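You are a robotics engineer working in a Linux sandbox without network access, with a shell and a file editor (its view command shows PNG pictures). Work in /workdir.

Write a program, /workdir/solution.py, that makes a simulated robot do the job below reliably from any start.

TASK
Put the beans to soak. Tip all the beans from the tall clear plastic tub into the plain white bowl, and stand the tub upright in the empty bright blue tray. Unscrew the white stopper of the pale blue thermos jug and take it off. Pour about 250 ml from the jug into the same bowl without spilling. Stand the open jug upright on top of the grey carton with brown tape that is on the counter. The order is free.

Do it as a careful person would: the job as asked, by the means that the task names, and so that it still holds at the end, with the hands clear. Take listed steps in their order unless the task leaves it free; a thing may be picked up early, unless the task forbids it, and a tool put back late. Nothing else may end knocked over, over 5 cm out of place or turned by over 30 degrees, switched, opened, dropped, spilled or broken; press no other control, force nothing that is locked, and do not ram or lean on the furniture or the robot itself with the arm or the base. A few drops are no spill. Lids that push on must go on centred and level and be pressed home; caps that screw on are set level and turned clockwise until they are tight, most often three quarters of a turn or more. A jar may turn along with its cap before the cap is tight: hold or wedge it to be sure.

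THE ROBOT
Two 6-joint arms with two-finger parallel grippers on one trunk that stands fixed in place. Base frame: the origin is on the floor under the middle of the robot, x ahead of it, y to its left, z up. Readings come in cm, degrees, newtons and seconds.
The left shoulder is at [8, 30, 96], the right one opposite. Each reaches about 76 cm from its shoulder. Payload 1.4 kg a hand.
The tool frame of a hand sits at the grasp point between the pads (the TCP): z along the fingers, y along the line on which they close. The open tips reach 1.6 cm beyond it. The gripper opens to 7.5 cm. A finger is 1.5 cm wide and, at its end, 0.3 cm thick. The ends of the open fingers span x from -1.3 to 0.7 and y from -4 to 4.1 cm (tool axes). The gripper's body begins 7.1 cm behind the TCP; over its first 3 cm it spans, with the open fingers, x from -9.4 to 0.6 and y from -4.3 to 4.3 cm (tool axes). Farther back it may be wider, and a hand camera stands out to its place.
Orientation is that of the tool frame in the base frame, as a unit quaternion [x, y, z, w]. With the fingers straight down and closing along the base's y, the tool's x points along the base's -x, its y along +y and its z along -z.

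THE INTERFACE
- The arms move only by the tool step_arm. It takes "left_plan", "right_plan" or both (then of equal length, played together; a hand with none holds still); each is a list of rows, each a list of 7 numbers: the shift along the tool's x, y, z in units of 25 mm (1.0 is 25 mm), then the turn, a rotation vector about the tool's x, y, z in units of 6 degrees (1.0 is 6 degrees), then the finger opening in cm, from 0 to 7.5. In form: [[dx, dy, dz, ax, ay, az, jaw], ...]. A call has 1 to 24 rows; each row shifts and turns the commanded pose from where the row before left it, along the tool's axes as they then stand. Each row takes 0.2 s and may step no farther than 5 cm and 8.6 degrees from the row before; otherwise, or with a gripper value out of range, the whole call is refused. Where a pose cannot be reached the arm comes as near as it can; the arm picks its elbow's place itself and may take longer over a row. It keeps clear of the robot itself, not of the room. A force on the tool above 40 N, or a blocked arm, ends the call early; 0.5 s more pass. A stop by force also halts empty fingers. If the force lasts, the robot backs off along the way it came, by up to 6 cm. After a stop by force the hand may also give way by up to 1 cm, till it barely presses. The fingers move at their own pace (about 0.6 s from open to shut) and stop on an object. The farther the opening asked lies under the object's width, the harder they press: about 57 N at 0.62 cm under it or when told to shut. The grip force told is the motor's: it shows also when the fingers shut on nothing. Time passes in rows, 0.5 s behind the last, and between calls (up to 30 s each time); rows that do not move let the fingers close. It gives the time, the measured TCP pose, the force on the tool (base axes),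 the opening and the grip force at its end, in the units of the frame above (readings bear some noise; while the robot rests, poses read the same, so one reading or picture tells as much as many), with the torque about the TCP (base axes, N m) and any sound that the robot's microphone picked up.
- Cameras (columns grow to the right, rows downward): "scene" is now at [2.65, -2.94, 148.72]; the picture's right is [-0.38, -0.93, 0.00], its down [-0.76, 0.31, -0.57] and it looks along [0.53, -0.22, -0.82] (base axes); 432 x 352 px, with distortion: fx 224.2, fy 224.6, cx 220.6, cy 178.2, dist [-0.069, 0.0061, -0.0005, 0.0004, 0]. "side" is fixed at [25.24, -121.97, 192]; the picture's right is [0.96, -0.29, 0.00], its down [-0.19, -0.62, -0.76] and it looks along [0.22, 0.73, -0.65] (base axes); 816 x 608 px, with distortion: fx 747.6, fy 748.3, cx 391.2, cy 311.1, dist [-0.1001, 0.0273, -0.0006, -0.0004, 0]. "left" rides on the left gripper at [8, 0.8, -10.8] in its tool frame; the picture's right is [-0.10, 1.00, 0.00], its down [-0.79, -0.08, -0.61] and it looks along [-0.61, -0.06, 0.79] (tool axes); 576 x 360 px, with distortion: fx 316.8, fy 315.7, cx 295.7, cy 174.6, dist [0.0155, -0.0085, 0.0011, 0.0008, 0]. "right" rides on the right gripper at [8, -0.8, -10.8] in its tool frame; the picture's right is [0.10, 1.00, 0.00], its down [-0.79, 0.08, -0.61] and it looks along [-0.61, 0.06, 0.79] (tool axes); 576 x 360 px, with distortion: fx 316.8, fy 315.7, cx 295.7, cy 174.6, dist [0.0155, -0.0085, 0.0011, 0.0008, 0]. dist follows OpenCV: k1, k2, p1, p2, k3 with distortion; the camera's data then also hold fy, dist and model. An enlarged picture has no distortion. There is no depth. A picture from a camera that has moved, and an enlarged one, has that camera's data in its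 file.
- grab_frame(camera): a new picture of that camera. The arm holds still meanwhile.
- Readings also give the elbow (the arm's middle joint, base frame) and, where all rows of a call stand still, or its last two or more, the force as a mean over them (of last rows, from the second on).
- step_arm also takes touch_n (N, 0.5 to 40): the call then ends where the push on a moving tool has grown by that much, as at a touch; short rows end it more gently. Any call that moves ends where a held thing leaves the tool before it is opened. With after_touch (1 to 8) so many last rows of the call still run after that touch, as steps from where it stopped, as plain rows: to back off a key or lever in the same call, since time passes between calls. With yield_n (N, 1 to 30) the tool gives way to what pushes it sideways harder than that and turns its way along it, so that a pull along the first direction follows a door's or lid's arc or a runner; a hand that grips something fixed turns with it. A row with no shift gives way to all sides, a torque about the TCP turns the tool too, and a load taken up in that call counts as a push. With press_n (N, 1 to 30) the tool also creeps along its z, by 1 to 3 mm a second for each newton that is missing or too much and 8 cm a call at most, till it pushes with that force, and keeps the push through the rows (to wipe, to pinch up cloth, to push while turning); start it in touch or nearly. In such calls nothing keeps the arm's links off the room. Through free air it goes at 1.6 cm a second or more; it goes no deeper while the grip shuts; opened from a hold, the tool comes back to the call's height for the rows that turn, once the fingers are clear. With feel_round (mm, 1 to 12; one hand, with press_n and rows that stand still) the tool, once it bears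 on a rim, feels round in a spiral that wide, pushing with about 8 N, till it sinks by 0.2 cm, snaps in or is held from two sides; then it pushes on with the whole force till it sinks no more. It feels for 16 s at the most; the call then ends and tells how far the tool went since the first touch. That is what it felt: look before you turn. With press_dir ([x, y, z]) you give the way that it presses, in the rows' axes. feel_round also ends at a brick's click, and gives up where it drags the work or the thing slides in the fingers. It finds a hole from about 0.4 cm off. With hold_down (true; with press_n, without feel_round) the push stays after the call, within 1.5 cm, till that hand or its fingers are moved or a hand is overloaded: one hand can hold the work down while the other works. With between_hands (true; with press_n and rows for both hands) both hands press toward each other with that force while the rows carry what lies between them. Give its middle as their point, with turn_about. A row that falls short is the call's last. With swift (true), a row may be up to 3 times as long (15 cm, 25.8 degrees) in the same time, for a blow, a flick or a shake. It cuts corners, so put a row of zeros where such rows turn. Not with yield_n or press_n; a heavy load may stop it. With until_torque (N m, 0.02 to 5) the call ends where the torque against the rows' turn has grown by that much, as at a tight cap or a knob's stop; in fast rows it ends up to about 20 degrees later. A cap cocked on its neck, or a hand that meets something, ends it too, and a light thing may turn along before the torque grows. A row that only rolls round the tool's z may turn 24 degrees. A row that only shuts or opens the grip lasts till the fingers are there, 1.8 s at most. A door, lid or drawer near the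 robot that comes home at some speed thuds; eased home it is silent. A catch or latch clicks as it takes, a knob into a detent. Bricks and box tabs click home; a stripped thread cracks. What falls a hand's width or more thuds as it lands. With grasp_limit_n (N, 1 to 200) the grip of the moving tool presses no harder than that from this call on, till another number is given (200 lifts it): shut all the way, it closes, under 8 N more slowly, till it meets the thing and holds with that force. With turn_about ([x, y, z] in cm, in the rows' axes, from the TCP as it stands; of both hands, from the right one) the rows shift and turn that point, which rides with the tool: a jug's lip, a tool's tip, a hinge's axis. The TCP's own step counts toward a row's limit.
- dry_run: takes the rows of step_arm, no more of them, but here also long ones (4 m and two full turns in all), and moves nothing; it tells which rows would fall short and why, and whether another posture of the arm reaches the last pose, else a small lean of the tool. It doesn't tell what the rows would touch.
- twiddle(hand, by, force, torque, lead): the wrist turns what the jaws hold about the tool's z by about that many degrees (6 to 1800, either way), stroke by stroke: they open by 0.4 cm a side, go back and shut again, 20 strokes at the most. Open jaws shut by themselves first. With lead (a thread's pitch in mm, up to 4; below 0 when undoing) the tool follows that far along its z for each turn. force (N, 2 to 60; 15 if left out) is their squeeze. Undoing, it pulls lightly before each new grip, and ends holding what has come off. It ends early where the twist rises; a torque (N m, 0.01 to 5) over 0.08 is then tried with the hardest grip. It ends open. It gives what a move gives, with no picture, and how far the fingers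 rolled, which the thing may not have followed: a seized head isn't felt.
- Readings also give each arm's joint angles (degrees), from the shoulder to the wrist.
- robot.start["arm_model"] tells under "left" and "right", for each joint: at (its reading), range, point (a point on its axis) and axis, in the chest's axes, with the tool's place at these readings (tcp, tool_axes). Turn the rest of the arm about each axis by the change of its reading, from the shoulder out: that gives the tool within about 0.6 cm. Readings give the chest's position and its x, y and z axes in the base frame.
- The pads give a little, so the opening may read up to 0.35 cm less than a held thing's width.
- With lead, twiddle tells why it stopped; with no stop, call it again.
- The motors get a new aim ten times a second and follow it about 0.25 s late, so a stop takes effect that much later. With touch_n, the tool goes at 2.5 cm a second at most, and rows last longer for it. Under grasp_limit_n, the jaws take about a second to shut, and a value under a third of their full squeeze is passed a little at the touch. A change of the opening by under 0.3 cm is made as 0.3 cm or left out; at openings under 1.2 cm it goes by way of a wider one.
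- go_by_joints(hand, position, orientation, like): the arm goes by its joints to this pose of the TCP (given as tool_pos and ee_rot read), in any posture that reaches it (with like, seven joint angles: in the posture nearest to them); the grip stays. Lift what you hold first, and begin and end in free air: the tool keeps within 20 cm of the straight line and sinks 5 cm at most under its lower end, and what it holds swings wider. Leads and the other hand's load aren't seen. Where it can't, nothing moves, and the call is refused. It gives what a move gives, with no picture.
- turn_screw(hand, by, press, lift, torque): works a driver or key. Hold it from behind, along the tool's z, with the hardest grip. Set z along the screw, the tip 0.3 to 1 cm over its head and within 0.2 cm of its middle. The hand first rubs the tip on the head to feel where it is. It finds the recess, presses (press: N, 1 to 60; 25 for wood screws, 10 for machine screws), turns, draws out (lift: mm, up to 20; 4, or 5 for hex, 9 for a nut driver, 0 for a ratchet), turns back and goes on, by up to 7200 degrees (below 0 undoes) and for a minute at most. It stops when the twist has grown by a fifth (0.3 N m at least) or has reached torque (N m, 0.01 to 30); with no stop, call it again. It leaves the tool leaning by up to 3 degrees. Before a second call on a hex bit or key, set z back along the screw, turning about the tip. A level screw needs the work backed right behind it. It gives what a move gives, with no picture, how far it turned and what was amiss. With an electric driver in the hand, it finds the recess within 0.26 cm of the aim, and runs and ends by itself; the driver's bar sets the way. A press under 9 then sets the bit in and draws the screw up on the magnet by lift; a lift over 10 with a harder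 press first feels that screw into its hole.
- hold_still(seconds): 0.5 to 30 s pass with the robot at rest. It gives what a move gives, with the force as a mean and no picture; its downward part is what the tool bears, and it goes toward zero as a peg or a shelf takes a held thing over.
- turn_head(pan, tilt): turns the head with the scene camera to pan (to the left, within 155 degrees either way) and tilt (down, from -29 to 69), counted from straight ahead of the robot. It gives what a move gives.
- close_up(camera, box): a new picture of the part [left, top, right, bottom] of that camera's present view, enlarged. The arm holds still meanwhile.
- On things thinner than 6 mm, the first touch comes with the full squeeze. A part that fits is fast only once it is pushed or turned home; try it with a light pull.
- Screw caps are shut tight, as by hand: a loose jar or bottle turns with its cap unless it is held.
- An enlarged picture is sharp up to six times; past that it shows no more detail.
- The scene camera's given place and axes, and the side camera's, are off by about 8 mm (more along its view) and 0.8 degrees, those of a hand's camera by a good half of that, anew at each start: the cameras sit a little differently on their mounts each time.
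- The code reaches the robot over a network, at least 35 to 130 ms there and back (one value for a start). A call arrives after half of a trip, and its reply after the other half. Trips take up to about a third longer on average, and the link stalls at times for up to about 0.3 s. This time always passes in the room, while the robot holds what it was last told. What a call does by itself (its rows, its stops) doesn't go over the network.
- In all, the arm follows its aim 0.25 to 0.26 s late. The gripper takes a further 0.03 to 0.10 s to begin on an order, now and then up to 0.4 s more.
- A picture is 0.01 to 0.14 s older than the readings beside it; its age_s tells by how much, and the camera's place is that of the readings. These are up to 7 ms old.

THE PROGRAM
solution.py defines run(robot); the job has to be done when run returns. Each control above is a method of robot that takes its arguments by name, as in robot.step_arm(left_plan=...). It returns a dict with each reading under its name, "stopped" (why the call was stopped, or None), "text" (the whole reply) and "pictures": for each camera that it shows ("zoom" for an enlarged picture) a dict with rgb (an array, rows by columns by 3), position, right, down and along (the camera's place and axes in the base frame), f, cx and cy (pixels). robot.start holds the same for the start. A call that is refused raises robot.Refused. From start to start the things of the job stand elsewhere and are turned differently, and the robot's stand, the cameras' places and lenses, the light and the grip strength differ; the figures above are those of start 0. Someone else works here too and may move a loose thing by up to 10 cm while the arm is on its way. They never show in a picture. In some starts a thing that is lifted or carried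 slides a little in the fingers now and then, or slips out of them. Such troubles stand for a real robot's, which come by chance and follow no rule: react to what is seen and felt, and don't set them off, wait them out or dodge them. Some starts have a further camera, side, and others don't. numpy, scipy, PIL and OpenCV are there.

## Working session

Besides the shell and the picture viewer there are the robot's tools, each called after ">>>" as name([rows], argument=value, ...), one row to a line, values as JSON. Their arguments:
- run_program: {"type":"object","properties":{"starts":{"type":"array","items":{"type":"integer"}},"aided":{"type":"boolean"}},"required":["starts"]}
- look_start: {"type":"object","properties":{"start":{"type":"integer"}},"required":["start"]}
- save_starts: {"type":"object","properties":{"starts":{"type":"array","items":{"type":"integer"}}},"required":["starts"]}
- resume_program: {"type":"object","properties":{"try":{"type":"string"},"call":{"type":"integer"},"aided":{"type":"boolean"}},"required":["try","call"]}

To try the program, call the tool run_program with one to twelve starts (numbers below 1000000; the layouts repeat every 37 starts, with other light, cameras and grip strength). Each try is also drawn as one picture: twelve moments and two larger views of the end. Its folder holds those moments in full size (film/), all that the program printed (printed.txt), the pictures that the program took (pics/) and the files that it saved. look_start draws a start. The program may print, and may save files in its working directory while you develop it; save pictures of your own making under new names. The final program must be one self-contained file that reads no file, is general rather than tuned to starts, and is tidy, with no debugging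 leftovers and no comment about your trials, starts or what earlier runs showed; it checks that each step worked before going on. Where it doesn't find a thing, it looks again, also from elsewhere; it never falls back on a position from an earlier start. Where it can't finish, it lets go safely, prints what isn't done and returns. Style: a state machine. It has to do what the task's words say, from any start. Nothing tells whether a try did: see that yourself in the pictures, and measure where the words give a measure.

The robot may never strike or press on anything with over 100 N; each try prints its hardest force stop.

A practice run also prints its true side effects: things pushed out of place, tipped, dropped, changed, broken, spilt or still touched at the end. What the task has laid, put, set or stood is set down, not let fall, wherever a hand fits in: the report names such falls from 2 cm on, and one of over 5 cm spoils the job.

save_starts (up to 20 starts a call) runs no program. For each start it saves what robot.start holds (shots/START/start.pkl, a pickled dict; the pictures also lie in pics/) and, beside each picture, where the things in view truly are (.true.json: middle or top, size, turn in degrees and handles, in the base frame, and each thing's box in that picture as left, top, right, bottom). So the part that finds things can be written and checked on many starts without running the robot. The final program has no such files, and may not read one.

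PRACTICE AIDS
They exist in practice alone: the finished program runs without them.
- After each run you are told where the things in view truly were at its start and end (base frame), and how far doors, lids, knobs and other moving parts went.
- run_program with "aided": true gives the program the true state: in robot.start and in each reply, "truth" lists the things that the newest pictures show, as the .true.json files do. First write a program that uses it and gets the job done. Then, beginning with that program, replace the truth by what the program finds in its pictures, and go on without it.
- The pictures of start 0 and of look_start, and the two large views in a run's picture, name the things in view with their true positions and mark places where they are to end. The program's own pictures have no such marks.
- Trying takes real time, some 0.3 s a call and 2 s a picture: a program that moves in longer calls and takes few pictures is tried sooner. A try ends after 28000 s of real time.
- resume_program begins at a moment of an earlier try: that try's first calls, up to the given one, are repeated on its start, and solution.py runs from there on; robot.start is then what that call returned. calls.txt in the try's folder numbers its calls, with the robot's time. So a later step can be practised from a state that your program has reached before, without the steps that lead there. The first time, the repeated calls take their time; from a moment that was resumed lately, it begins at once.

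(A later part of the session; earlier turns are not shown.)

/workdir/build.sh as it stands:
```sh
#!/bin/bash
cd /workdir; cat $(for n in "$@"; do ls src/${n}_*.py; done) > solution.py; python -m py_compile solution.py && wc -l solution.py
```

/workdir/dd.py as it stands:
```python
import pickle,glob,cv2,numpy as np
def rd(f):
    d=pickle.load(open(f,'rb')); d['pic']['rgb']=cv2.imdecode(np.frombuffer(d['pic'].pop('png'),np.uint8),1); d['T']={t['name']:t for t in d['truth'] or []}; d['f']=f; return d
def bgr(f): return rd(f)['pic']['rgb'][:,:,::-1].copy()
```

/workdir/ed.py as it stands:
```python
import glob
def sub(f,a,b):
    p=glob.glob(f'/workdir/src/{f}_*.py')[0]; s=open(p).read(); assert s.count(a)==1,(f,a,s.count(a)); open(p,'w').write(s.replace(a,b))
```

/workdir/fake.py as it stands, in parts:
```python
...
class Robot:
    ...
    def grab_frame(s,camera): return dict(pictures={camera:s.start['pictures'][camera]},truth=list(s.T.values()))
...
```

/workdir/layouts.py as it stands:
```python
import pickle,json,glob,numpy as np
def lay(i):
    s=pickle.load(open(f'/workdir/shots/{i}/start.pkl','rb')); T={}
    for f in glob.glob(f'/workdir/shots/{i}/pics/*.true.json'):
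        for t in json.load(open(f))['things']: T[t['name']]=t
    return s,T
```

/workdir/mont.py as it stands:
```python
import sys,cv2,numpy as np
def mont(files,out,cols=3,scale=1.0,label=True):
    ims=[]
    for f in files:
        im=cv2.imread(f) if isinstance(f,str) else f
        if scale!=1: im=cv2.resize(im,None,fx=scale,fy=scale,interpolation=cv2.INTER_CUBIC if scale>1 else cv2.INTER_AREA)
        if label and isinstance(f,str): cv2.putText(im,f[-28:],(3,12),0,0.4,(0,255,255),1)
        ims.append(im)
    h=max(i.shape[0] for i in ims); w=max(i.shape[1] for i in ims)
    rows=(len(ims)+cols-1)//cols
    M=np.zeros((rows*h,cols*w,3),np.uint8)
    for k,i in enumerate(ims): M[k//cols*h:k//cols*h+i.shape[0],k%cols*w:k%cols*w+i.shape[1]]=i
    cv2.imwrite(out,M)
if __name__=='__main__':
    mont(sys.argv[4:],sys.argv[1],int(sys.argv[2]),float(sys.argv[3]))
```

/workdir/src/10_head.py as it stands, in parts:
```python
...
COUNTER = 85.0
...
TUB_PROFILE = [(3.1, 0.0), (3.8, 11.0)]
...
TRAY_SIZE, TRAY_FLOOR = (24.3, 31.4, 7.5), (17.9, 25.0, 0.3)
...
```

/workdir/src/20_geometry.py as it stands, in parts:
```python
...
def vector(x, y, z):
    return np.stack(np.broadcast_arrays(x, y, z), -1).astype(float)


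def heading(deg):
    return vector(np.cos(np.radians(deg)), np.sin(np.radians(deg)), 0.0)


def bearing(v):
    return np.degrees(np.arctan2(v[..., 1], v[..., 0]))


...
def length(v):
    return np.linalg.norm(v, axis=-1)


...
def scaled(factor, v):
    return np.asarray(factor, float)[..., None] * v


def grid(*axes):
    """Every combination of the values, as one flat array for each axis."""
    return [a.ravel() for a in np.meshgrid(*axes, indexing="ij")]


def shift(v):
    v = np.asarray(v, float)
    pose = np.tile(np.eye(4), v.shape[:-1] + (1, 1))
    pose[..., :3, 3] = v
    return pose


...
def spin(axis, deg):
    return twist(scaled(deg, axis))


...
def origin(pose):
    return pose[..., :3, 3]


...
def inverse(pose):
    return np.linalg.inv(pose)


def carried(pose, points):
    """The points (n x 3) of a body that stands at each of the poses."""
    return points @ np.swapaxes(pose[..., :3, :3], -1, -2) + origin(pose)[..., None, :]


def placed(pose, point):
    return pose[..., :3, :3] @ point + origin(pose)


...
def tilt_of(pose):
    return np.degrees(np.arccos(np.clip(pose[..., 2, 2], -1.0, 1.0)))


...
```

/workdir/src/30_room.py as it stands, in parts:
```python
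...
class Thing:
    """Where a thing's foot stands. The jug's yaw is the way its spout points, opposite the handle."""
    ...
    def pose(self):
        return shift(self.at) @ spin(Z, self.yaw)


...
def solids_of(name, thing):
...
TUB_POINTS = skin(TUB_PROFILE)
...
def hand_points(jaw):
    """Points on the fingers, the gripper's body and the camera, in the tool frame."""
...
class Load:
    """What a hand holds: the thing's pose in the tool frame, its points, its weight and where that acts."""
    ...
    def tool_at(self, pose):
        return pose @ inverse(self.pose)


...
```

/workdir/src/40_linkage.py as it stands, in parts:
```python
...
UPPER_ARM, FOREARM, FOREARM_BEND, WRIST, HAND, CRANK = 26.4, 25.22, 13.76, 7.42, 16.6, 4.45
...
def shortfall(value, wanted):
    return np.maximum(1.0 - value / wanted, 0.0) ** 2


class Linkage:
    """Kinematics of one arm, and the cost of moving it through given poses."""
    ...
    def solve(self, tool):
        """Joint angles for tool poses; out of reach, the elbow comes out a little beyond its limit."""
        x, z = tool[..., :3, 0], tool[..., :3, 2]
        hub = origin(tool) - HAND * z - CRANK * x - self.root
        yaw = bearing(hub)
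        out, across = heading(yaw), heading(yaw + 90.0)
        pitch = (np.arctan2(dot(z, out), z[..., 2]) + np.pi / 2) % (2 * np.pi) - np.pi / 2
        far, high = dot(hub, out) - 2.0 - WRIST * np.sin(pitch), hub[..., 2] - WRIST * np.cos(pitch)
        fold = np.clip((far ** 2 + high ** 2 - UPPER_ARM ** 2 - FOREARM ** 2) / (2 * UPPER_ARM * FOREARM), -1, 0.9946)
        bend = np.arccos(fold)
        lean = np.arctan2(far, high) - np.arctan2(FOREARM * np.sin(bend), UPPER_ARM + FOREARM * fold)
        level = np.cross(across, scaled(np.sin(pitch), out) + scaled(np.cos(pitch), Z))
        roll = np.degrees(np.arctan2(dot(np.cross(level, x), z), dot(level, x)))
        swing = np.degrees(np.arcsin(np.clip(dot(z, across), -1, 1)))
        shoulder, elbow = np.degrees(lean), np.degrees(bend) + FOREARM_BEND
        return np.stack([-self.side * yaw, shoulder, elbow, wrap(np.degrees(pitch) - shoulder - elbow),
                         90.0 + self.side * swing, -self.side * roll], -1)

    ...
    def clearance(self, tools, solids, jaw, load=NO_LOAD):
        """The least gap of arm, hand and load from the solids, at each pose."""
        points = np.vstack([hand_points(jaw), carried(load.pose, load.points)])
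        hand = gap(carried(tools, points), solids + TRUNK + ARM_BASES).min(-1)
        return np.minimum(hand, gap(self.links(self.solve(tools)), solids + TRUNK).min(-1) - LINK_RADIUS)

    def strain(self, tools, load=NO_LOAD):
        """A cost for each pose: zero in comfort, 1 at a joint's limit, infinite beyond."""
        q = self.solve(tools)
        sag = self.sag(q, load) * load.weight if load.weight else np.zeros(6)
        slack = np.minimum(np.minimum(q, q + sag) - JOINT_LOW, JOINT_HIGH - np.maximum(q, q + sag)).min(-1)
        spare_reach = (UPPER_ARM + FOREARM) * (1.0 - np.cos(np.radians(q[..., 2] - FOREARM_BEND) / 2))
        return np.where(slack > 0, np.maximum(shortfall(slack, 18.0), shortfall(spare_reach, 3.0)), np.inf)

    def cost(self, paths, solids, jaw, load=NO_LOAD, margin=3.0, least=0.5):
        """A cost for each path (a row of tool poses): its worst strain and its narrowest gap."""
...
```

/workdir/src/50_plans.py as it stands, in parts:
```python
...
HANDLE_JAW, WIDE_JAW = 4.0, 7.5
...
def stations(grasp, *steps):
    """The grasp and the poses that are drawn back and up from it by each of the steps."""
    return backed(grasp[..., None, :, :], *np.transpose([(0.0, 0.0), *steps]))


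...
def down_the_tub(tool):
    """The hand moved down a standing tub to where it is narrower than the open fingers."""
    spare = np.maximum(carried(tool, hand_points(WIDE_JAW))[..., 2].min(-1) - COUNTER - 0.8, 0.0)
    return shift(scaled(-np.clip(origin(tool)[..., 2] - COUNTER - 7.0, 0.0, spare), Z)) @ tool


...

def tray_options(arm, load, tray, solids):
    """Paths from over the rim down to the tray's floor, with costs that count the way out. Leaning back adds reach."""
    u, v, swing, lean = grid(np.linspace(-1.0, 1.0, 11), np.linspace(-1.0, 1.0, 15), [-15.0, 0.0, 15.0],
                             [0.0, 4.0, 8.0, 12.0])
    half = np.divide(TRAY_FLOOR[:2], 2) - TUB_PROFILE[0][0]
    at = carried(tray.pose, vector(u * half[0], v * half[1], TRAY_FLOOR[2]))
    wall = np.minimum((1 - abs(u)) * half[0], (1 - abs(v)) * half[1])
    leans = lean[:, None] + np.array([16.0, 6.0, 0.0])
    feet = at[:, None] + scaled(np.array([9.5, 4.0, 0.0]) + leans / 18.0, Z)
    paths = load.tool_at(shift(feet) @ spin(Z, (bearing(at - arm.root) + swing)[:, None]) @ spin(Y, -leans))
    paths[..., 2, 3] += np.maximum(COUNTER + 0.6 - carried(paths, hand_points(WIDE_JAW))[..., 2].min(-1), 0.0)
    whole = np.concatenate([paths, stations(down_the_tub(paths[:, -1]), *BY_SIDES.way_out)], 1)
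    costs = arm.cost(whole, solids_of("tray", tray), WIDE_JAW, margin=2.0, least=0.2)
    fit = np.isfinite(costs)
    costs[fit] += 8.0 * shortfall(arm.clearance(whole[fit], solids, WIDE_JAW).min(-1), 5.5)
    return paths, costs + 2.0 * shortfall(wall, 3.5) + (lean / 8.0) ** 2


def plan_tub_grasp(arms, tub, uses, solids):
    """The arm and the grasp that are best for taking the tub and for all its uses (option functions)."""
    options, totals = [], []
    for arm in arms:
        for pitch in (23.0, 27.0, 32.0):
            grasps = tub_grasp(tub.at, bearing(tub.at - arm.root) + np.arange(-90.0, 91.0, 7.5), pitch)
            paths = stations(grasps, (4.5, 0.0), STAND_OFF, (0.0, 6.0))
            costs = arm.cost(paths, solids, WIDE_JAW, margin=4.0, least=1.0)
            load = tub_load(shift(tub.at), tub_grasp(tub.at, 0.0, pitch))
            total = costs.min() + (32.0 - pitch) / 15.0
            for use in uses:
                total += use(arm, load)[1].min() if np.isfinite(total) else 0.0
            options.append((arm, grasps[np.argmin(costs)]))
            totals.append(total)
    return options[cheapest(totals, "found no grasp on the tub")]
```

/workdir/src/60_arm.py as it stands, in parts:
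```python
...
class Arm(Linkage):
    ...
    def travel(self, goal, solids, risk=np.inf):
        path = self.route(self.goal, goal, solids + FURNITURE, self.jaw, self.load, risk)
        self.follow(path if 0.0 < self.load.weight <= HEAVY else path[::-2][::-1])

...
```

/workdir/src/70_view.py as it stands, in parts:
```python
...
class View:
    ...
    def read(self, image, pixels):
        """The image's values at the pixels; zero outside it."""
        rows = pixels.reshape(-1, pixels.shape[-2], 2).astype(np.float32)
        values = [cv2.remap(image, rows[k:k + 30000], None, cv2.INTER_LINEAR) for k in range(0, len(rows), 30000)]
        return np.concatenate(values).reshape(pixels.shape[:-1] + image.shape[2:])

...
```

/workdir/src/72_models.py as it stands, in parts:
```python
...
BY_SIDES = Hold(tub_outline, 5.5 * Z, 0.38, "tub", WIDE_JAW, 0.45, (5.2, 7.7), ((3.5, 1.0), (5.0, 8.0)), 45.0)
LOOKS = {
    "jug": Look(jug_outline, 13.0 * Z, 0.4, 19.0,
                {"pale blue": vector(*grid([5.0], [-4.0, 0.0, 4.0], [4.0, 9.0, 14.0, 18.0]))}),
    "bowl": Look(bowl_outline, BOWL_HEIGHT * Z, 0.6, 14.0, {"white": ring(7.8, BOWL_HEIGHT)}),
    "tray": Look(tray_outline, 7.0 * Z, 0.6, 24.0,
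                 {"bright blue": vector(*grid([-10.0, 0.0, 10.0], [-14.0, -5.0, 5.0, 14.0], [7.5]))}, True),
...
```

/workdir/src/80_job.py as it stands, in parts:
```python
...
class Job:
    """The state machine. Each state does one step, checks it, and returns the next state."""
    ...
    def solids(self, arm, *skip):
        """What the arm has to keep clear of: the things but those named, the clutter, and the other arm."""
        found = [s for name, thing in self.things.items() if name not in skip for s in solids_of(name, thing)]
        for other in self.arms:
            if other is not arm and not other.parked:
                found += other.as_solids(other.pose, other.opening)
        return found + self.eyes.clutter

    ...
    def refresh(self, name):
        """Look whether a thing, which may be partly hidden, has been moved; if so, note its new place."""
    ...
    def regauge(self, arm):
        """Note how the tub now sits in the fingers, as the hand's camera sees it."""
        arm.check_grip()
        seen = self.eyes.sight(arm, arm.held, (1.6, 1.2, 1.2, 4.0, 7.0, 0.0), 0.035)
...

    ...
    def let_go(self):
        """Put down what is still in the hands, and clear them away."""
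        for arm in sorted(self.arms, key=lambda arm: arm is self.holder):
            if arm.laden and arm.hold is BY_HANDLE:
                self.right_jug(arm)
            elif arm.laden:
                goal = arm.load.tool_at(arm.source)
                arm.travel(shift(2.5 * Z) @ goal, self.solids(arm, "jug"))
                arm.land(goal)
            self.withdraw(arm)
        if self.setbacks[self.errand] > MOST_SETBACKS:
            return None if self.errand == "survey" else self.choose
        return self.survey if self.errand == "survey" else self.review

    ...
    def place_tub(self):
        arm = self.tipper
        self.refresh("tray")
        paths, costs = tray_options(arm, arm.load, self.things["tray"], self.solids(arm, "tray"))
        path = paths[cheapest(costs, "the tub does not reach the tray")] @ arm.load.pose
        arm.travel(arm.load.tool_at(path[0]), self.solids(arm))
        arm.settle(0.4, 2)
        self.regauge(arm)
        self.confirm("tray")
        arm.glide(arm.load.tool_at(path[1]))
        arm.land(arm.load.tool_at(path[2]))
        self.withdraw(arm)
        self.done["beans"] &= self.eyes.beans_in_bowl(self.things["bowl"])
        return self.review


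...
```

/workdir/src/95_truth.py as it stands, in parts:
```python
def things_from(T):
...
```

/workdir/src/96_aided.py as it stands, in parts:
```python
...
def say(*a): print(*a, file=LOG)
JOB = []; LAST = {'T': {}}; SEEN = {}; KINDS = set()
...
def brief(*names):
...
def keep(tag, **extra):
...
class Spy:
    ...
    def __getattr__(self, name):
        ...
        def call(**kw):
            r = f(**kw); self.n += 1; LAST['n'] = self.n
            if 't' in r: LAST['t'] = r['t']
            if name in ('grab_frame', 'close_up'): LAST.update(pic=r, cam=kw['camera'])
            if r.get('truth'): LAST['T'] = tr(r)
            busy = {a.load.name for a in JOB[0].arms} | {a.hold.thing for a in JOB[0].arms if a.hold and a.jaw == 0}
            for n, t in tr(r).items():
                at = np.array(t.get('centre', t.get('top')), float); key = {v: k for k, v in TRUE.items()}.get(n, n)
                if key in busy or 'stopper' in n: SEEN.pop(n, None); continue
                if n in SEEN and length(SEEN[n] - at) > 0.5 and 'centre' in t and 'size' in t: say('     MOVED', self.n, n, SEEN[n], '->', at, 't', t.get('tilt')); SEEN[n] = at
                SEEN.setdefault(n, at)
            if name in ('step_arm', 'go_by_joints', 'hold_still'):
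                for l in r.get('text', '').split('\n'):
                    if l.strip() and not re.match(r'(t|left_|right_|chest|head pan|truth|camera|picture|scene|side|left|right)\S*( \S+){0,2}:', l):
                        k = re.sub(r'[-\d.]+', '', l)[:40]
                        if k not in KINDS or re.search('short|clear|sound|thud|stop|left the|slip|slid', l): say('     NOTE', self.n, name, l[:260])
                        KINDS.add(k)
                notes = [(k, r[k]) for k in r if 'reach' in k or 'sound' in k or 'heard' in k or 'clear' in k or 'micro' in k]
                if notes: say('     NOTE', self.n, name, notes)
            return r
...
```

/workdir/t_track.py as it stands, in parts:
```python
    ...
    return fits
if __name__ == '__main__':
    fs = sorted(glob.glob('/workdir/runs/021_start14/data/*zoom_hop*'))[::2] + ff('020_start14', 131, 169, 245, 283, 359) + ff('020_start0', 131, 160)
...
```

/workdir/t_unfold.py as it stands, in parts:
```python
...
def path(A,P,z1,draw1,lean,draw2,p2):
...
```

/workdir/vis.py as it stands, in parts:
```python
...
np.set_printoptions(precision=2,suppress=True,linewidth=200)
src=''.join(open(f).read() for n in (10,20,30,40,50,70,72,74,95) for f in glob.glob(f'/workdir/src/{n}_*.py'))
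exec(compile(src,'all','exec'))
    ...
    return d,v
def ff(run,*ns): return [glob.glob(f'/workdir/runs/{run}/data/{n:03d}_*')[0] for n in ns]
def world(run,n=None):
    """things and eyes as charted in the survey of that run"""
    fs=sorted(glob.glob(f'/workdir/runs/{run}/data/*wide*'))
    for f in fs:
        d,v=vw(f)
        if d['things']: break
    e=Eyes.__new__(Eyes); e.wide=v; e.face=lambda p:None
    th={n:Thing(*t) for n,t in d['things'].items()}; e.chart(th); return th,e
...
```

```bash
cd /workdir && cat > /tmp/tr.py <<'EOF'
import sys; sys.path.insert(0,'/workdir')
from vis import *
np.set_printoptions(precision=1)
def replay(run):
    fs=[f for f in sorted(glob.glob(run+'/data/*t_tub.pkl')) if 'tub' not in rd(f)['things']]
    for f in fs[3:6]:
        d=rd(f); h=d['tag'].split('_')[0]; a=d['arms'][h]; arm=Linkage(h); arm.root=arm.root-a['bias']
        th={n:Thing(*t) for n,t in d['things'].items()}
        if origin(a['pose'])[0]<60: continue
        load=Load('tub',a['load'],TUB_POINTS,0.3,(0,0,3.))
        sol=[s for n,t in th.items() if n!='tray' for s in solids_of(n,t)]+d['clutter']
        paths,c=tray_options(arm,load,th['tray'],sol); p=paths[c.argmin()]
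        tub=p[-1]@load.pose; T=things_from({t['name']:t for t in rd(fs[0].replace(fs[0].split('/')[-1],'002_wide.pkl') if False else sorted(glob.glob(run+'/data/*wide*'))[0])['truth']})['tray']
        yield run[14:17],run[23:],h[0],'c%.1f n%d'%(c.min(),np.isfinite(c).sum()),origin(p[-1]),'bend %.0f'%(arm.solve(p[-1])[2]-FOREARM_BEND),'lean %.0f'%tilt_of(tub),'foot',placed(inverse(th['tray'].pose),origin(tub)),'trayerr',(th['tray'].at-T.at)[:2],'bias',a['bias']
if __name__=='__main__':
  for run in sorted(glob.glob('/workdir/runs/'+sys.argv[1])):
    for r in replay(run): print(*r,flush=True)
EOF
(python /tmp/tr.py '03[56]*' > /tmp/a1.txt &  python /tmp/tr.py '03[34]*' > /tmp/a2.txt; wait); cat /tmp/a1.txt /tmp/a2.txt | sed 's/  */ /g'
```

```text
035 103 r c3.3 n505 [ 75. -16.3 92.1] bend 24 lean 0 foot [-3.5 6.7 0.3] trayerr [ 1.4 -0.5] bias [-0.6 0. 1.4]
035 42 r c0.7 n800 [ 75.3 -24.9 93.3] bend 26 lean 4 foot [-1.2 -5.4 0.5] trayerr [-1. 0.] bias [ 0.8 -0.7 1.2]
035 44 r c8.3 n53 [ 79.8 -14.8 93.4] bend 11 lean 12 foot [0. 8.1 1.7] trayerr [ 1.9 -0.7] bias [-0.8 0. 1.7]
035 47 r c0.4 n645 [ 78.8 -24. 92.6] bend 32 lean 4 foot [-2.3 -5.4 0.7] trayerr [2.2 0.5] bias [-0.6 -0.2 -0.7]
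035 51 r c0.5 n555 [ 76.7 -15.1 93.9] bend 35 lean 4 foot [-3.5 -6.7 2.1] trayerr [0.1 0.2] bias [ 0.7 0.8 -1. ]
035 58 l c2.7 n172 [78. 23.2 92.3] bend 23 lean 8 foot [-3.5 6.7 1.1] trayerr [-0.8 -0.8] bias [0.6 0.1 0.3]
035 59 r c3.4 n503 [ 72. -20.4 92.4] bend 57 lean 4 foot [-4.7 8.1 0.8] trayerr [ 0. -0.6] bias [ 0.3 0.3 -0.2]
035 63 r c2.9 n109 [ 74.2 -10.7 92.7] bend 36 lean 8 foot [-4.7 8.1 2.2] trayerr [-0.7 -1.3] bias [0.1 0.7 0.9]
035 70 r c2.8 n276 [ 75.7 -17.7 93. ] bend 35 lean 8 foot [-3.5 6.7 2.3] trayerr [ 1.1 -1.4] bias [0.2 0.7 3. ]
035 74 r c3.1 n149 [ 79.9 -26.2 93.6] bend 14 lean 12 foot [-2.3 6.7 1.7] trayerr [ 0.9 -0.7] bias [ 0. -0.1 0.6]
035 75 r c6.6 n56 [ 78.8 -33. 93.3] bend 19 lean 12 foot [-4.7 9.4 1. ] trayerr [ 0.6 -1.7] bias [0.3 0.1 1.6]
036 11 r c7.6 n459 [ 78.3 -17.7 92.9] bend 21 lean 8 foot [-1.2 -8.1 0.7] trayerr [ 1.3 -0.2] bias [-0.4 -0.1 0.5]
036 17 r c11.7 n523 [ 74. -11.9 92.6] bend 24 lean 0 foot [4.7 5.4 0.3] trayerr [0.6 1.4] bias [ 0.2 -0.6 0.8]
036 32 r c12.2 n718 [ 77.8 -47.6 94. ] bend 23 lean 12 foot [-1.2 -9.4 2.1] trayerr [1.2 0.9] bias [-0.3 -0.5 0.7]
036 34 r c2.5 n270 [ 79.5 -18.6 93.1] bend 8 lean 8 foot [-3.5 5.4 1.1] trayerr [ 2.5 -1.1] bias [-0.7 0.4 1. ]
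036 58 l c1.1 n293 [79. 23.1 93. ] bend 20 lean 4 foot [-3.5 6.7 1. ] trayerr [-0.8 -0.8] bias [0.4 0.2 0.3]
036 7 r c7.2 n63 [ 80.2 -16.5 93.7] bend 8 lean 12 foot [-2.3 6.7 2.1] trayerr [ 1.5 -0.1] bias [-0.4 -0.5 1.3]
036 7 r c8.7 n48 [ 79.3 -14. 93.3] bend 11 lean 12 foot [-0. 8.1 1.7] trayerr [ 1.5 -0.1] bias [-0.4 -0.5 1.3]
036 7 r c2.7 n345 [ 80.2 -12.1 95.4] bend 17 lean 4 foot [2.3 6.7 2.5] trayerr [ 1.5 -0.1] bias [-0.4 -0.5 1.3]
036 70 r c0.5 n379 [ 76.9 -15.4 92.3] bend 29 lean 0 foot [-1.2 6.7 0.3] trayerr [ 1.3 -1.5] bias [-0.1 0.5 -1.2]
036 72 r c3.6 n126 [73.9 -4.4 92.3] bend 21 lean 8 foot [-4.7 -5.4 0.9] trayerr [0.4 0.6] bias [ 0.1 -0.2 -0. ]
036 97 l c4.6 n21 [73.1 0.3 93. ] bend 15 lean 12 foot [-4.7 8.1 1.2] trayerr [ 0.9 -0. ] bias [-0.5 -0.5 2.2]
033 110 r c1.2 n687 [ 76.7 -12.1 92.5] bend 19 lean 4 foot [-3.5 6.7 0.5] trayerr [1.7 0.3] bias [-0.3 -0.1 -0.5]
033 80 r c0.7 n500 [ 76.4 -15.1 92.6] bend 26 lean 4 foot [-2.3 -5.4 0.5] trayerr [ 0.1 -0.7] bias [0.1 0.2 0.6]
033 83 r c5.7 n303 [ 75.9 -20.3 92.8] bend 28 lean 8 foot [-4.7 6.7 0.7] trayerr [ 1.1 -1.5] bias [-0.1 0.5 -0.1]
033 87 r c1.2 n831 [ 76.3 -36.1 92.8] bend 33 lean 4 foot [-2.3 -6.7 0.5] trayerr [ 0. -0.4] bias [ 0.1 -0.4 0.4]
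033 89 r c4.5 n348 [ 72. -13.5 94. ] bend 59 lean 8 foot [-5.9 9.4 2. ] trayerr [1.2 0.9] bias [ 0. -0.6 -0.3]
033 91 r c11.6 n390 [ 73.7 -11.8 93.3] bend 43 lean 8 foot [5.9 5.4 2.2] trayerr [0.9 0.3] bias [ 0.6 -0.5 0.4]
034 57 l c1.6 n315 [76.8 12.4 93.2] bend 29 lean 8 foot [ 3.5 -6.7 1.4] trayerr [ 1.3 -0.1] bias [0. 0.1 1.1]
034 59 r c3.4 n456 [ 72.8 -18.2 91.9] bend 45 lean 4 foot [-2.3 6.7 0.5] trayerr [ 0.2 -0.7] bias [ 0.2 0.3 -0.3]
034 61 r c5.6 n334 [65.9 -7.4 93.9] bend 73 lean 8 foot [-5.8 9.4 1.8] trayerr [-0.2 -0.9] bias [ 0.8 -0.3 -0.7]
034 62 r c1.9 n633 [ 76.2 -26.4 92. ] bend 23 lean 4 foot [-2.3 -6.7 0.5] trayerr [ 0.5 -0.1] bias [ 0.2 -0.2 0.3]
034 63 r c4.6 n165 [ 73.4 -10.1 92.4] bend 35 lean 8 foot [-3.5 8.1 0.7] trayerr [-0.9 -1.3] bias [0.1 0.7 0.7]
034 64 r c0.3 n740 [ 77.2 -23.3 92. ] bend 28 lean 0 foot [-2.3 -5.4 0.3] trayerr [0.5 1. ] bias [-0.2 -0.3 -0.3]
034 65 r c0.7 n495 [ 76.7 -13.2 92.3] bend 29 lean 4 foot [-2.3 -5.4 1. ] trayerr [1.3 1.5] bias [-0.3 -0.6 0.4]
034 67 r c2.1 n283 [ 77.1 -19.6 92.1] bend 7 lean 0 foot [2.3 6.7 0.3] trayerr [ 1.2 -1.6] bias [-0.4 0.7 0.1]
034 68 r c1.4 n495 [ 74.7 -22.4 94.1] bend 54 lean 4 foot [3.5 8.1 2.9] trayerr [ 0.8 -1.2] bias [-0. 0.5 -0.4]
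034 71 r c3.1 n243 [ 76.4 -16.2 92.6] bend 24 lean 8 foot [-4.7 6.7 0.7] trayerr [1. 0.6] bias [-0.3 -0.5 1.4]
034 72 r c4.0 n87 [74.5 -4.9 95.4] bend 17 lean 12 foot [-3.5 -5.4 1. ] trayerr [0.5 0.5] bias [ 0.1 -0.2 0.1]
```

```bash
cd /workdir && cat > /tmp/se.py <<'EOF'
import sys; sys.path.insert(0,'/workdir')
from vis import *
E={n:[] for n in LOOKS}; rows=[]
for run in sorted(glob.glob('/workdir/runs/03[3-6]*')):
    fs=sorted(glob.glob(run+'/data/*wide*')); T={}
    for f in fs:
        d=rd(f)
        for t in d['truth'] or []: T.setdefault(t['name'],t)
        if d['things']: break
    th=things_from(T)
    eye=np.array([2.6,-3,149])
    for n in LOOKS:
        e=d['things'][n][0]-th[n].at; o=heading(bearing(th[n].at-eye)); E[n].append([e@o,np.cross(o,e)[2],length((th[n].at-eye)[:2])])
for n in E: a=np.array(E[n]); print(n,len(a),a.mean(0),a.std(0))
t,b,c=[np.array(E[n])[:,0] for n in ('tray','bowl','carton')]
print(np.corrcoef([t,b,c,np.array(E['tub'])[:,0]]))
EOF
python /tmp/se.py; python - <<'EOF'
import json,glob
for t in json.load(open(glob.glob('/workdir/shots/7/pics/*scene.true.json')[0])) if 0 else []: print(t)
from layouts import lay
s,T=lay(7); print(T['blue tray']); print(T['bean tub'])
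EOF
```

```text
jug 38 [ 0.61 -0.21 48.59] [0.65 0.72 7.87]
bowl 38 [ 0.3  -0.06 47.88] [0.74 0.69 5.38]
tray 38 [ 0.7  -0.18 79.59] [0.86 0.86 3.32]
carton 38 [ 0.47 -0.27 75.6 ] [0.82 0.83 5.65]
tub 38 [ 0.42 -0.02 57.77] [0.75 0.86 9.07]
[[1.   0.96 0.83 0.79]
 [0.96 1.   0.76 0.86]
 [0.83 0.76 1.   0.38]
 [0.79 0.86 0.38 1.  ]]
{'name': 'blue tray', 'top': [87.2, -15.1, 85.3], 'size': [17.9, 25.0], 'yaw': 80.0}
{'name': 'bean tub', 'centre': [44.5, -52.6, 90.5], 'size': [7.6, 7.4, 11.0], 'yaw': -109.0, 'tilt': 0, 'foot_top_z': [85.0, 96.0]}
```

```bash
cd /workdir && python - <<'EOF'
from ed import sub
sub(40, '''        """Joint angles for tool poses; out of reach, the elbow comes out a little beyond its limit."""''',
        '''        """Joint angles for tool poses. The elbow stays bent, as a straight arm reads huge forces."""''')
sub(40, "(2 * UPPER_ARM * FOREARM), -1, 0.9946)", "(2 * UPPER_ARM * FOREARM), -1, 0.97)")
sub(40, "return np.where(slack > 0, np.maximum(shortfall(slack, 18.0), shortfall(spare_reach, 3.0)), np.inf)",
        "strain = np.maximum(shortfall(slack, 18.0), shortfall(spare_reach, 3.0))\n        return np.where((slack > 0) & (spare_reach > 0.4), strain, np.inf)")
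s=open('src/50_plans.py').read(); a=s.index('def tray_options'); b=s.index('def plan_tub_grasp')
s=s[:a]+'''def tray_options(arm, load, tray, solids):
    """Paths from over the rim down to the tray's floor, with costs that count the way out.

    Two things add reach: leaning the tub back, as long as the camera stays off the counter, and letting its foot
    slide down the tray's sloping wall.
    """
    u, v, swing, lean = grid(np.linspace(-7.2, 7.2, 13), np.linspace(-9.6, 9.6, 17), [-15.0, 0.0, 15.0],
                             [0.0, 3.0, 6.0, 9.0, 12.0])
    half = np.divide(TRAY_FLOOR[:2], 2) - TUB_PROFILE[0][0]
    wall = np.minimum(half[0] - abs(u), half[1] - abs(v))
    at = carried(tray.pose, vector(u, v, TRAY_FLOOR[2]))
    ways = bearing(at - arm.root) + swing
    leans = lean[:, None] + np.array([16.0, 6.0, 0.0])
    feet = at[:, None] + scaled(np.array([9.5, 4.0, 0.0]) + leans / 18.0, Z)
    feet += scaled(scaled(np.maximum(0.5 - wall, 0.0), np.array([1.0, 0.5, 0.0])), heading(ways[:, None]))
    paths = load.tool_at(shift(feet) @ spin(Z, ways[:, None]) @ spin(Y, -leans))
    raised = np.maximum(COUNTER + 0.6 - carried(paths, hand_points(WIDE_JAW))[..., 2].min(-1), 0.0)
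    paths[..., 2, 3] += raised
    whole = np.concatenate([paths, stations(down_the_tub(paths[:, -1]), *BY_SIDES.way_out)], 1)
    costs = arm.cost(whole, solids_of("tray", tray), WIDE_JAW, margin=2.0, least=-0.3)
    fit = np.isfinite(costs)
    costs[fit] += 8.0 * shortfall(arm.clearance(whole[fit], solids, WIDE_JAW).min(-1), 5.5)
    return paths, costs + 2.0 * shortfall(wall, 3.5) + (lean / 8.0) ** 2 + (raised[:, -1] / 0.6) ** 2


'''+s[b:]
open('src/50_plans.py','w').write(s)
sub(80, 'arm.travel(shift(2.5 * Z) @ goal, self.solids(arm, "jug"))', 'arm.travel(shift(2.5 * Z) @ goal, self.solids(arm, "jug"), risk=10.0)')
sub(80, '''        self.refresh("tray")
        paths, costs = tray''', '''        self.refresh("tray")
        self.regauge(arm)
        paths, costs = tray''')
EOF
sed -i "s/'lean %.0f'%tilt_of(tub),/'lean %.0f'%tilt_of(tub),'rim %.1f'%arm.clearance(np.concatenate([p,stations(down_the_tub(p[-1]), *BY_SIDES.way_out)]),solids_of('tray',th['tray']),WIDE_JAW).min(),'room %.1f'%arm.clearance(p,sol,WIDE_JAW).min(),/; s/,'trayerr'.*$//" /tmp/tr.py
(python /tmp/tr.py '03[56]*' > /tmp/a1.txt &  python /tmp/tr.py '03[34]*' > /tmp/a2.txt; wait); cat /tmp/a1.txt /tmp/a2.txt | sed 's/  */ /g'
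```

```text
035 103 r c3.9 n828 [ 75.1 -16.6 92.4] bend 39 lean 6 rim 0.8 room 2.6 foot [-3.6 6. 0.6]
035 42 r c0.7 n1391 [ 75.4 -25.5 93.2] bend 22 lean 3 rim 1.5 room 6.6 foot [-1.2 -6. 0.5]
035 44 r c10.8 n80 [ 79.4 -14.8 93.4] bend 17 lean 12 rim 1.2 room 4.4 foot [0. 8.4 1.7]
035 47 r c0.4 n1253 [ 78.8 -24.6 92.4] bend 30 lean 3 rim 1.6 room 7.9 foot [-2.4 -6. 0.5]
035 51 r c2.4 n1066 [ 76.9 -14.3 92.9] bend 25 lean 0 rim 1.8 room 6.4 foot [-3.6 -6. 1.1]
035 58 l c3.1 n380 [78.1 23.6 91.9] bend 16 lean 6 rim 0.2 room 7.5 foot [-3.6 7.2 0.6]
035 59 r c3.9 n891 [ 72.1 -20.3 91.9] bend 52 lean 0 rim 0.3 room 3.2 foot [-4.8 8.4 0.3]
035 63 r c4.3 n257 [ 73.2 -11.4 90.8] bend 30 lean 0 rim 0.0 room 5.7 foot [-6. 9.6 0.3]
035 70 r c3.5 n493 [ 75.8 -17.8 91.8] bend 25 lean 3 rim 1.2 room 3.1 foot [-3.6 7.2 1. ]
035 74 r c3.4 n205 [ 78.8 -23.8 92.9] bend 19 lean 9 rim 1.0 room 7.3 foot [0. 8.4 1. ]
035 75 r c6.9 n77 [ 78.8 -34.3 93.3] bend 18 lean 12 rim 0.6 room 6.0 foot [-6. 9.6 1. ]
036 11 r c7.5 n877 [ 78.1 -18.1 93.1] bend 26 lean 9 rim 0.5 room 2.4 foot [-1.2 -8.4 1. ]
036 17 r c11.3 n900 [ 74.2 -11.8 92.8] bend 30 lean 3 rim 0.5 room -0.3 foot [4.8 4.8 0.5]
036 32 r c12.7 n1335 [ 77.3 -46.6 92.6] bend 16 lean 6 rim 0.9 room 0.4 foot [-2.4 -8.4 0.6]
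036 34 r c2.9 n553 [ 78.1 -17.2 92.6] bend 21 lean 6 rim 0.8 room 4.7 foot [-4.8 7.2 0.6]
036 58 l c1.4 n626 [79. 23.6 92.7] bend 18 lean 3 rim 1.4 room 8.3 foot [-3.6 7.2 0.7]
036 7 r c10.5 n101 [ 78.7 -17.6 93. ] bend 15 lean 9 rim 0.7 room 3.4 foot [-3.6 8.4 1.3]
036 7 r c10.4 n80 [ 78.5 -18.8 92.6] bend 17 lean 9 rim 0.4 room 3.1 foot [-4.8 8.4 0.9]
036 7 r c7.2 n591 [ 80.2 -19.4 94.5] bend 16 lean 0 rim 1.6 room 5.4 foot [-4.8 6. 1.4]
036 70 r c0.6 n676 [ 77.6 -16.8 92.3] bend 19 lean 0 rim 1.7 room 7.9 foot [-2.4 6. 0.3]
036 72 r c3.8 n278 [74. -4.9 92.1] bend 15 lean 6 rim 0.4 room 5.3 foot [-4.8 -6. 0.6]
036 97 l c5.2 n56 [72.9 0.6 93. ] bend 20 lean 12 rim 0.5 room 5.5 foot [-4.8 8.4 1.2]
033 110 r c1.2 n1278 [ 77.6 -13.9 92.7] bend 20 lean 6 rim 1.7 room 7.1 foot [-2.4 4.8 0.7]
033 80 r c0.6 n975 [ 76.1 -15.8 92.7] bend 34 lean 6 rim 1.8 room 6.4 foot [-2.4 -6. 0.6]
033 83 r c5.7 n452 [ 75.6 -20.4 92.7] bend 25 lean 6 rim 0.5 room 3.1 foot [-4.8 7.2 0.6]
033 87 r c1.4 n1520 [ 76.4 -36.6 92.7] bend 30 lean 3 rim 1.1 room 5.6 foot [-2.4 -7.2 0.5]
033 89 r c5.4 n655 [ 72.3 -12.1 92.8] bend 51 lean 3 rim 0.7 room 3.0 foot [-4.8 9.6 0.8]
033 91 r c11.8 n772 [ 73.7 -12.9 92. ] bend 37 lean 3 rim 0.5 room -0.1 foot [4.8 6. 0.9]
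034 57 l c1.8 n608 [76.9 11.7 92.7] bend 23 lean 6 rim 1.1 room 6.6 foot [ 3.6 -6. 0.9]
034 59 r c3.3 n870 [ 72.9 -19.4 91.7] bend 38 lean 0 rim 1.1 room 2.4 foot [-3.6 7.2 0.3]
034 61 r c6.9 n693 [65.8 -7.4 93.4] bend 71 lean 6 rim 0.6 room 2.7 foot [-6. 9.6 1.2]
034 62 r c2.1 n1091 [ 77.2 -25.8 92.1] bend 19 lean 6 rim 1.2 room 4.8 foot [-1.2 -6. 0.6]
034 63 r c4.3 n249 [ 73.4 -11. 92.3] bend 24 lean 3 rim 0.5 room 3.0 foot [-4.8 8.4 0.5]
034 64 r c0.2 n1374 [ 76.8 -22.8 92.2] bend 38 lean 3 rim 1.6 room 8.7 foot [-2.4 -4.8 0.5]
034 65 r c0.9 n965 [ 76.8 -13.8 92.1] bend 28 lean 3 rim 1.2 room 6.6 foot [-2.4 -6. 0.7]
034 67 r c1.6 n654 [ 77. -19.1 92.2] bend 23 lean 3 rim 1.1 room 5.8 foot [2.4 6. 0.5]
034 68 r c8.6 n1039 [ 75.1 -21.4 93.1] bend 46 lean 0 rim 0.5 room 7.1 foot [3.6 7.2 1.9]
034 71 r c2.8 n491 [ 77.5 -16.6 92.7] bend 15 lean 9 rim 1.2 room 6.1 foot [-3.6 6. 0.8]
034 72 r c3.9 n173 [74.4 -4.4 95.4] bend 16 lean 12 rim 1.0 room 5.6 foot [-3.6 -4.8 1. ]
```

```bash
cd /workdir && cat > /tmp/tr2.py <<'EOF'
import sys; sys.path.insert(0,'/workdir')
from vis import *
np.set_printoptions(precision=1)
run='/workdir/runs/'+sys.argv[1]
f=[f for f in sorted(glob.glob(run+'/data/*t_tub.pkl')) if 'tub' not in rd(f)['things']][3]
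d=rd(f); h=d['tag'].split('_')[0]; a=d['arms'][h]; arm=Linkage(h); arm.root=arm.root-a['bias']
th={n:Thing(*t) for n,t in d['things'].items()}
load=Load('tub',a['load'],TUB_POINTS,0.3,(0,0,3.))
sol=[s for n,t in th.items() if n!='tray' for s in solids_of(n,t)]+d['clutter']
paths,c=tray_options(arm,load,th['tray'],sol)
u, v, swing, lean = grid(np.linspace(-7.2, 7.2, 13), np.linspace(-9.6, 9.6, 17), [-15.0, 0.0, 15.0],[0.0, 3.0, 6.0, 9.0, 12.0])
whole = np.concatenate([paths, stations(down_the_tub(paths[:, -1]), *BY_SIDES.way_out)], 1)
st=arm.strain(whole); print(load.pose)
for L in (0,3,6,9,12):
    ks=np.flatnonzero((lean==L)&np.isfinite(st[:,2]))
    rim=arm.clearance(whole[ks],solids_of('tray',th['tray']),WIDE_JAW)
    for j in np.lexsort((-rim.min(-1),c[ks]))[:3]:
        k=ks[j]; print(L,len(ks),'u%.1f v%.1f s%d c%.1f'%(u[k],v[k],swing[k],c[k]),origin(paths[k,-1]),'strain',st[k],'rim',rim[j],'room %.1f'%arm.clearance(whole[k],sol,WIDE_JAW).min())
EOF
python /tmp/tr2.py 036_start7;  python /tmp/tr2.py 035_start44
```

```text
[[-0.4  0.  -0.9  6.1]
 [ 0.   1.   0.  -0.2]
 [ 0.9  0.  -0.4  3. ]
 [ 0.   0.   0.   1. ]]
3 5 u-7.2 v9.6 s15 c14.3 [ 77.6 -20.6  92.2] strain [0.1 0.4 0.7 0.7 0.  0. ] rim [ 3.8  2.9 -0.  -0.  -0.2  6.2] room 0.3
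3 5 u-4.8 v9.6 s0 c16.6 [ 78.  -18.2  92.2] strain [0.  0.2 0.7 0.7 0.  0. ] rim [4.6 3.6 0.7 0.5 0.4 6.2] room -1.3
3 5 u-6.0 v9.6 s0 cinf [ 77.8 -19.3  92.2] strain [0.  0.1 0.5 0.5 0.  0. ] rim [ 4.7  3.  -0.4 -0.4 -0.   6.2] room -1.6
6 18 u-7.2 v8.4 s15 c12.3 [ 78.4 -21.   92.4] strain [0.1 0.4 0.7 0.7 0.  0. ] rim [ 3.2  3.   0.2  0.2 -0.   6.7] room 1.1
6 18 u-4.8 v8.4 s0 c12.4 [ 78.8 -18.4  92.4] strain [0.  0.1 0.7 0.7 0.  0. ] rim [3.8 3.6 0.6 0.6 0.7 6.7] room -0.4
6 18 u-7.2 v9.6 s15 c14.8 [ 77.2 -20.8  92.4] strain [0.  0.1 0.2 0.2 0.  0. ] rim [ 3.6  3.  -0.1 -0.1 -0.3  6.7] room 0.1
9 38 u-3.6 v8.4 s15 c10.5 [ 78.7 -17.6  93. ] strain [0.  0.2 0.7 0.7 0.  0. ] rim [1.6 2.1 0.8 0.8 0.7 7.4] room 0.8
9 38 u-4.8 v8.4 s15 c10.6 [ 78.5 -18.8  93. ] strain [0.  0.1 0.5 0.5 0.  0. ] rim [2.5 2.9 0.5 0.5 0.8 7.4] room 0.8
9 38 u-4.8 v7.2 s0 c11.1 [ 79.7 -18.7  93. ] strain [0.  0.1 0.7 0.7 0.  0. ] rim [2.5 2.9 0.6 0.6 1.1 7.4] room 0.6
12 58 u-4.8 v7.2 s15 c11.8 [ 79.4 -19.1  93.7] strain [0.  0.1 0.6 0.6 0.  0. ] rim [1.8 2.2 0.9 0.9 1.3 7.3] room 1.8
12 58 u-2.4 v7.2 s0 c11.8 [ 79.7 -16.4  93.7] strain [0.  0.1 0.6 0.6 0.  0. ] rim [2.1 2.6 1.6 1.6 1.9 7.7] room 1.2
12 58 u-0.0 v8.4 s0 c12.5 [ 79.  -13.9  93.7] strain [0.  0.1 0.5 0.5 0.  0. ] rim [3.  3.5 1.4 1.4 1.5 8.2] room 1.2
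[[-0.5  0.  -0.9  6.1]
 [-0.   1.   0.   0. ]
 [ 0.9  0.  -0.5  3.1]
 [ 0.   0.   0.   1. ]]
3 1 u-7.2 v9.6 s0 cinf [ 78.1 -21.4  92.3] strain [0.  0.4 0.6 0.6 0.  0. ] rim [ 4.2  2.9 -0.4 -0.4 -0.2  6.2] room -1.8
6 10 u-7.2 v9.6 s15 c14.8 [ 77.8 -21.6  92.5] strain [0.  0.2 0.4 0.4 0.  0. ] rim [ 3.9  3.1  0.   0.  -0.2  6.5] room 0.1
6 10 u-3.6 v9.6 s0 c16.3 [ 78.3 -18.   92.5] strain [0.  0.2 0.6 0.5 0.  0. ] rim [4.5 3.9 0.7 0.6 0.3 6.5] room -1.1
6 10 u-4.8 v9.6 s0 c17.5 [ 78.1 -19.1  92.5] strain [0.  0.1 0.4 0.4 0.  0. ] rim [4.6 3.6 0.5 0.5 0.4 6.4] room -1.5
9 30 u-2.4 v8.4 s0 c10.9 [ 79.4 -17.   92.7] strain [0.  0.2 0.8 0.8 0.  0. ] rim [3.7 4.  0.9 0.9 1.1 7.1] room 0.3
9 30 u-6.0 v8.4 s15 c11.9 [ 78.8 -20.8  92.7] strain [0.  0.2 0.6 0.6 0.  0. ] rim [ 3.2  3.4 -0.  -0.   0.   7. ] room 0.8
9 30 u-3.6 v8.4 s0 c12.2 [ 79.2 -18.2  92.7] strain [0.  0.1 0.5 0.5 0.  0. ] rim [3.8 4.  0.8 0.8 1.1 7.1] room -0.2
12 50 u-0.0 v8.4 s0 c10.8 [ 79.4 -14.8  93.4] strain [0.  0.1 0.7 0.7 0.  0. ] rim [3.3 3.7 1.3 1.3 1.2 7.9] room 1.2
12 50 u-3.6 v7.2 s0 c11.0 [ 80.  -18.5  93.4] strain [0.  0.1 0.6 0.6 0.  0. ] rim [2.4 2.9 1.3 1.3 1.7 7.9] room 0.8
12 50 u-6.0 v7.2 s15 c11.3 [ 79.7 -21.2  93.4] strain [0.  0.2 0.6 0.6 0.  0. ] rim [2.7 3.2 0.6 0.6 0.8 7.8] room 1.8
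```

```bash
cd /workdir && cat > src/97_exp.py <<'EOF'
def peek(name):
    f = getattr(Arm, name)
    def g(self, *a, **k):
        out = f(self, *a, **k)
        if self.hold is BY_SIDES:
            r = self.robot.grab_frame(camera=self.hand); keep('peek_' + name)
            say('   PEEK', name, origin(self.pose), 'bend %.0f' % (self.solve(self.pose)[2] - FOREARM_BEND), 'pitch %.0f' % -np.degrees(np.arcsin(self.pose[2, 2])), brief('bean tub', 'blue tray'))
        return out
    setattr(Arm, name, g)
peek('land'); peek('release')
def run(robot):
    job = Job(Spy(robot)); JOB.append(job); job.done.update(stopper=True, water=True, jug=True)
    job.look_of = lambda name: LOOKS[name]
    try: job.run(); say('== end', LAST.get('n'), 't%.0f' % LAST.get('t', 0), job.done)
    except Exception:
        say(traceback.format_exc()); print(traceback.format_exc()[-300:])
EOF
sed -i "s/if k not in KINDS or re.search('short|clear|sound|thud|stop|left the|slip|slid', l)/if 'so far' not in l and (k not in KINDS or re.search('short|clear|sound|thud|stop|left the|slip|slid', l))/" src/96_aided.py
./build.sh 10 20 30 40 50 60 70 72 74 80 95 96 && (echo 7 0 1 23 32 36 | tr ' ' '\n' | xargs -P 2 -n1 python fake.py) 2>&1 | grep -v holds; grep -l -E "SETBACK|Traceback" /tmp/fk/*/log.txt; ./build.sh 10 20 30 40 50 60 70 72 74 80 95 96 97
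```

```text
2038 solution.py
0 right sim 452 calls 406 cpu 12 3
7 left sim 377 calls 332 cpu 12 2
1 left sim 334 calls 283 cpu 12 1
23 left sim 391 calls 342 cpu 14 2
32 right sim 444 calls 400 cpu 13 3
36 right sim 398 calls 348 cpu 12 2
2054 solution.py
```

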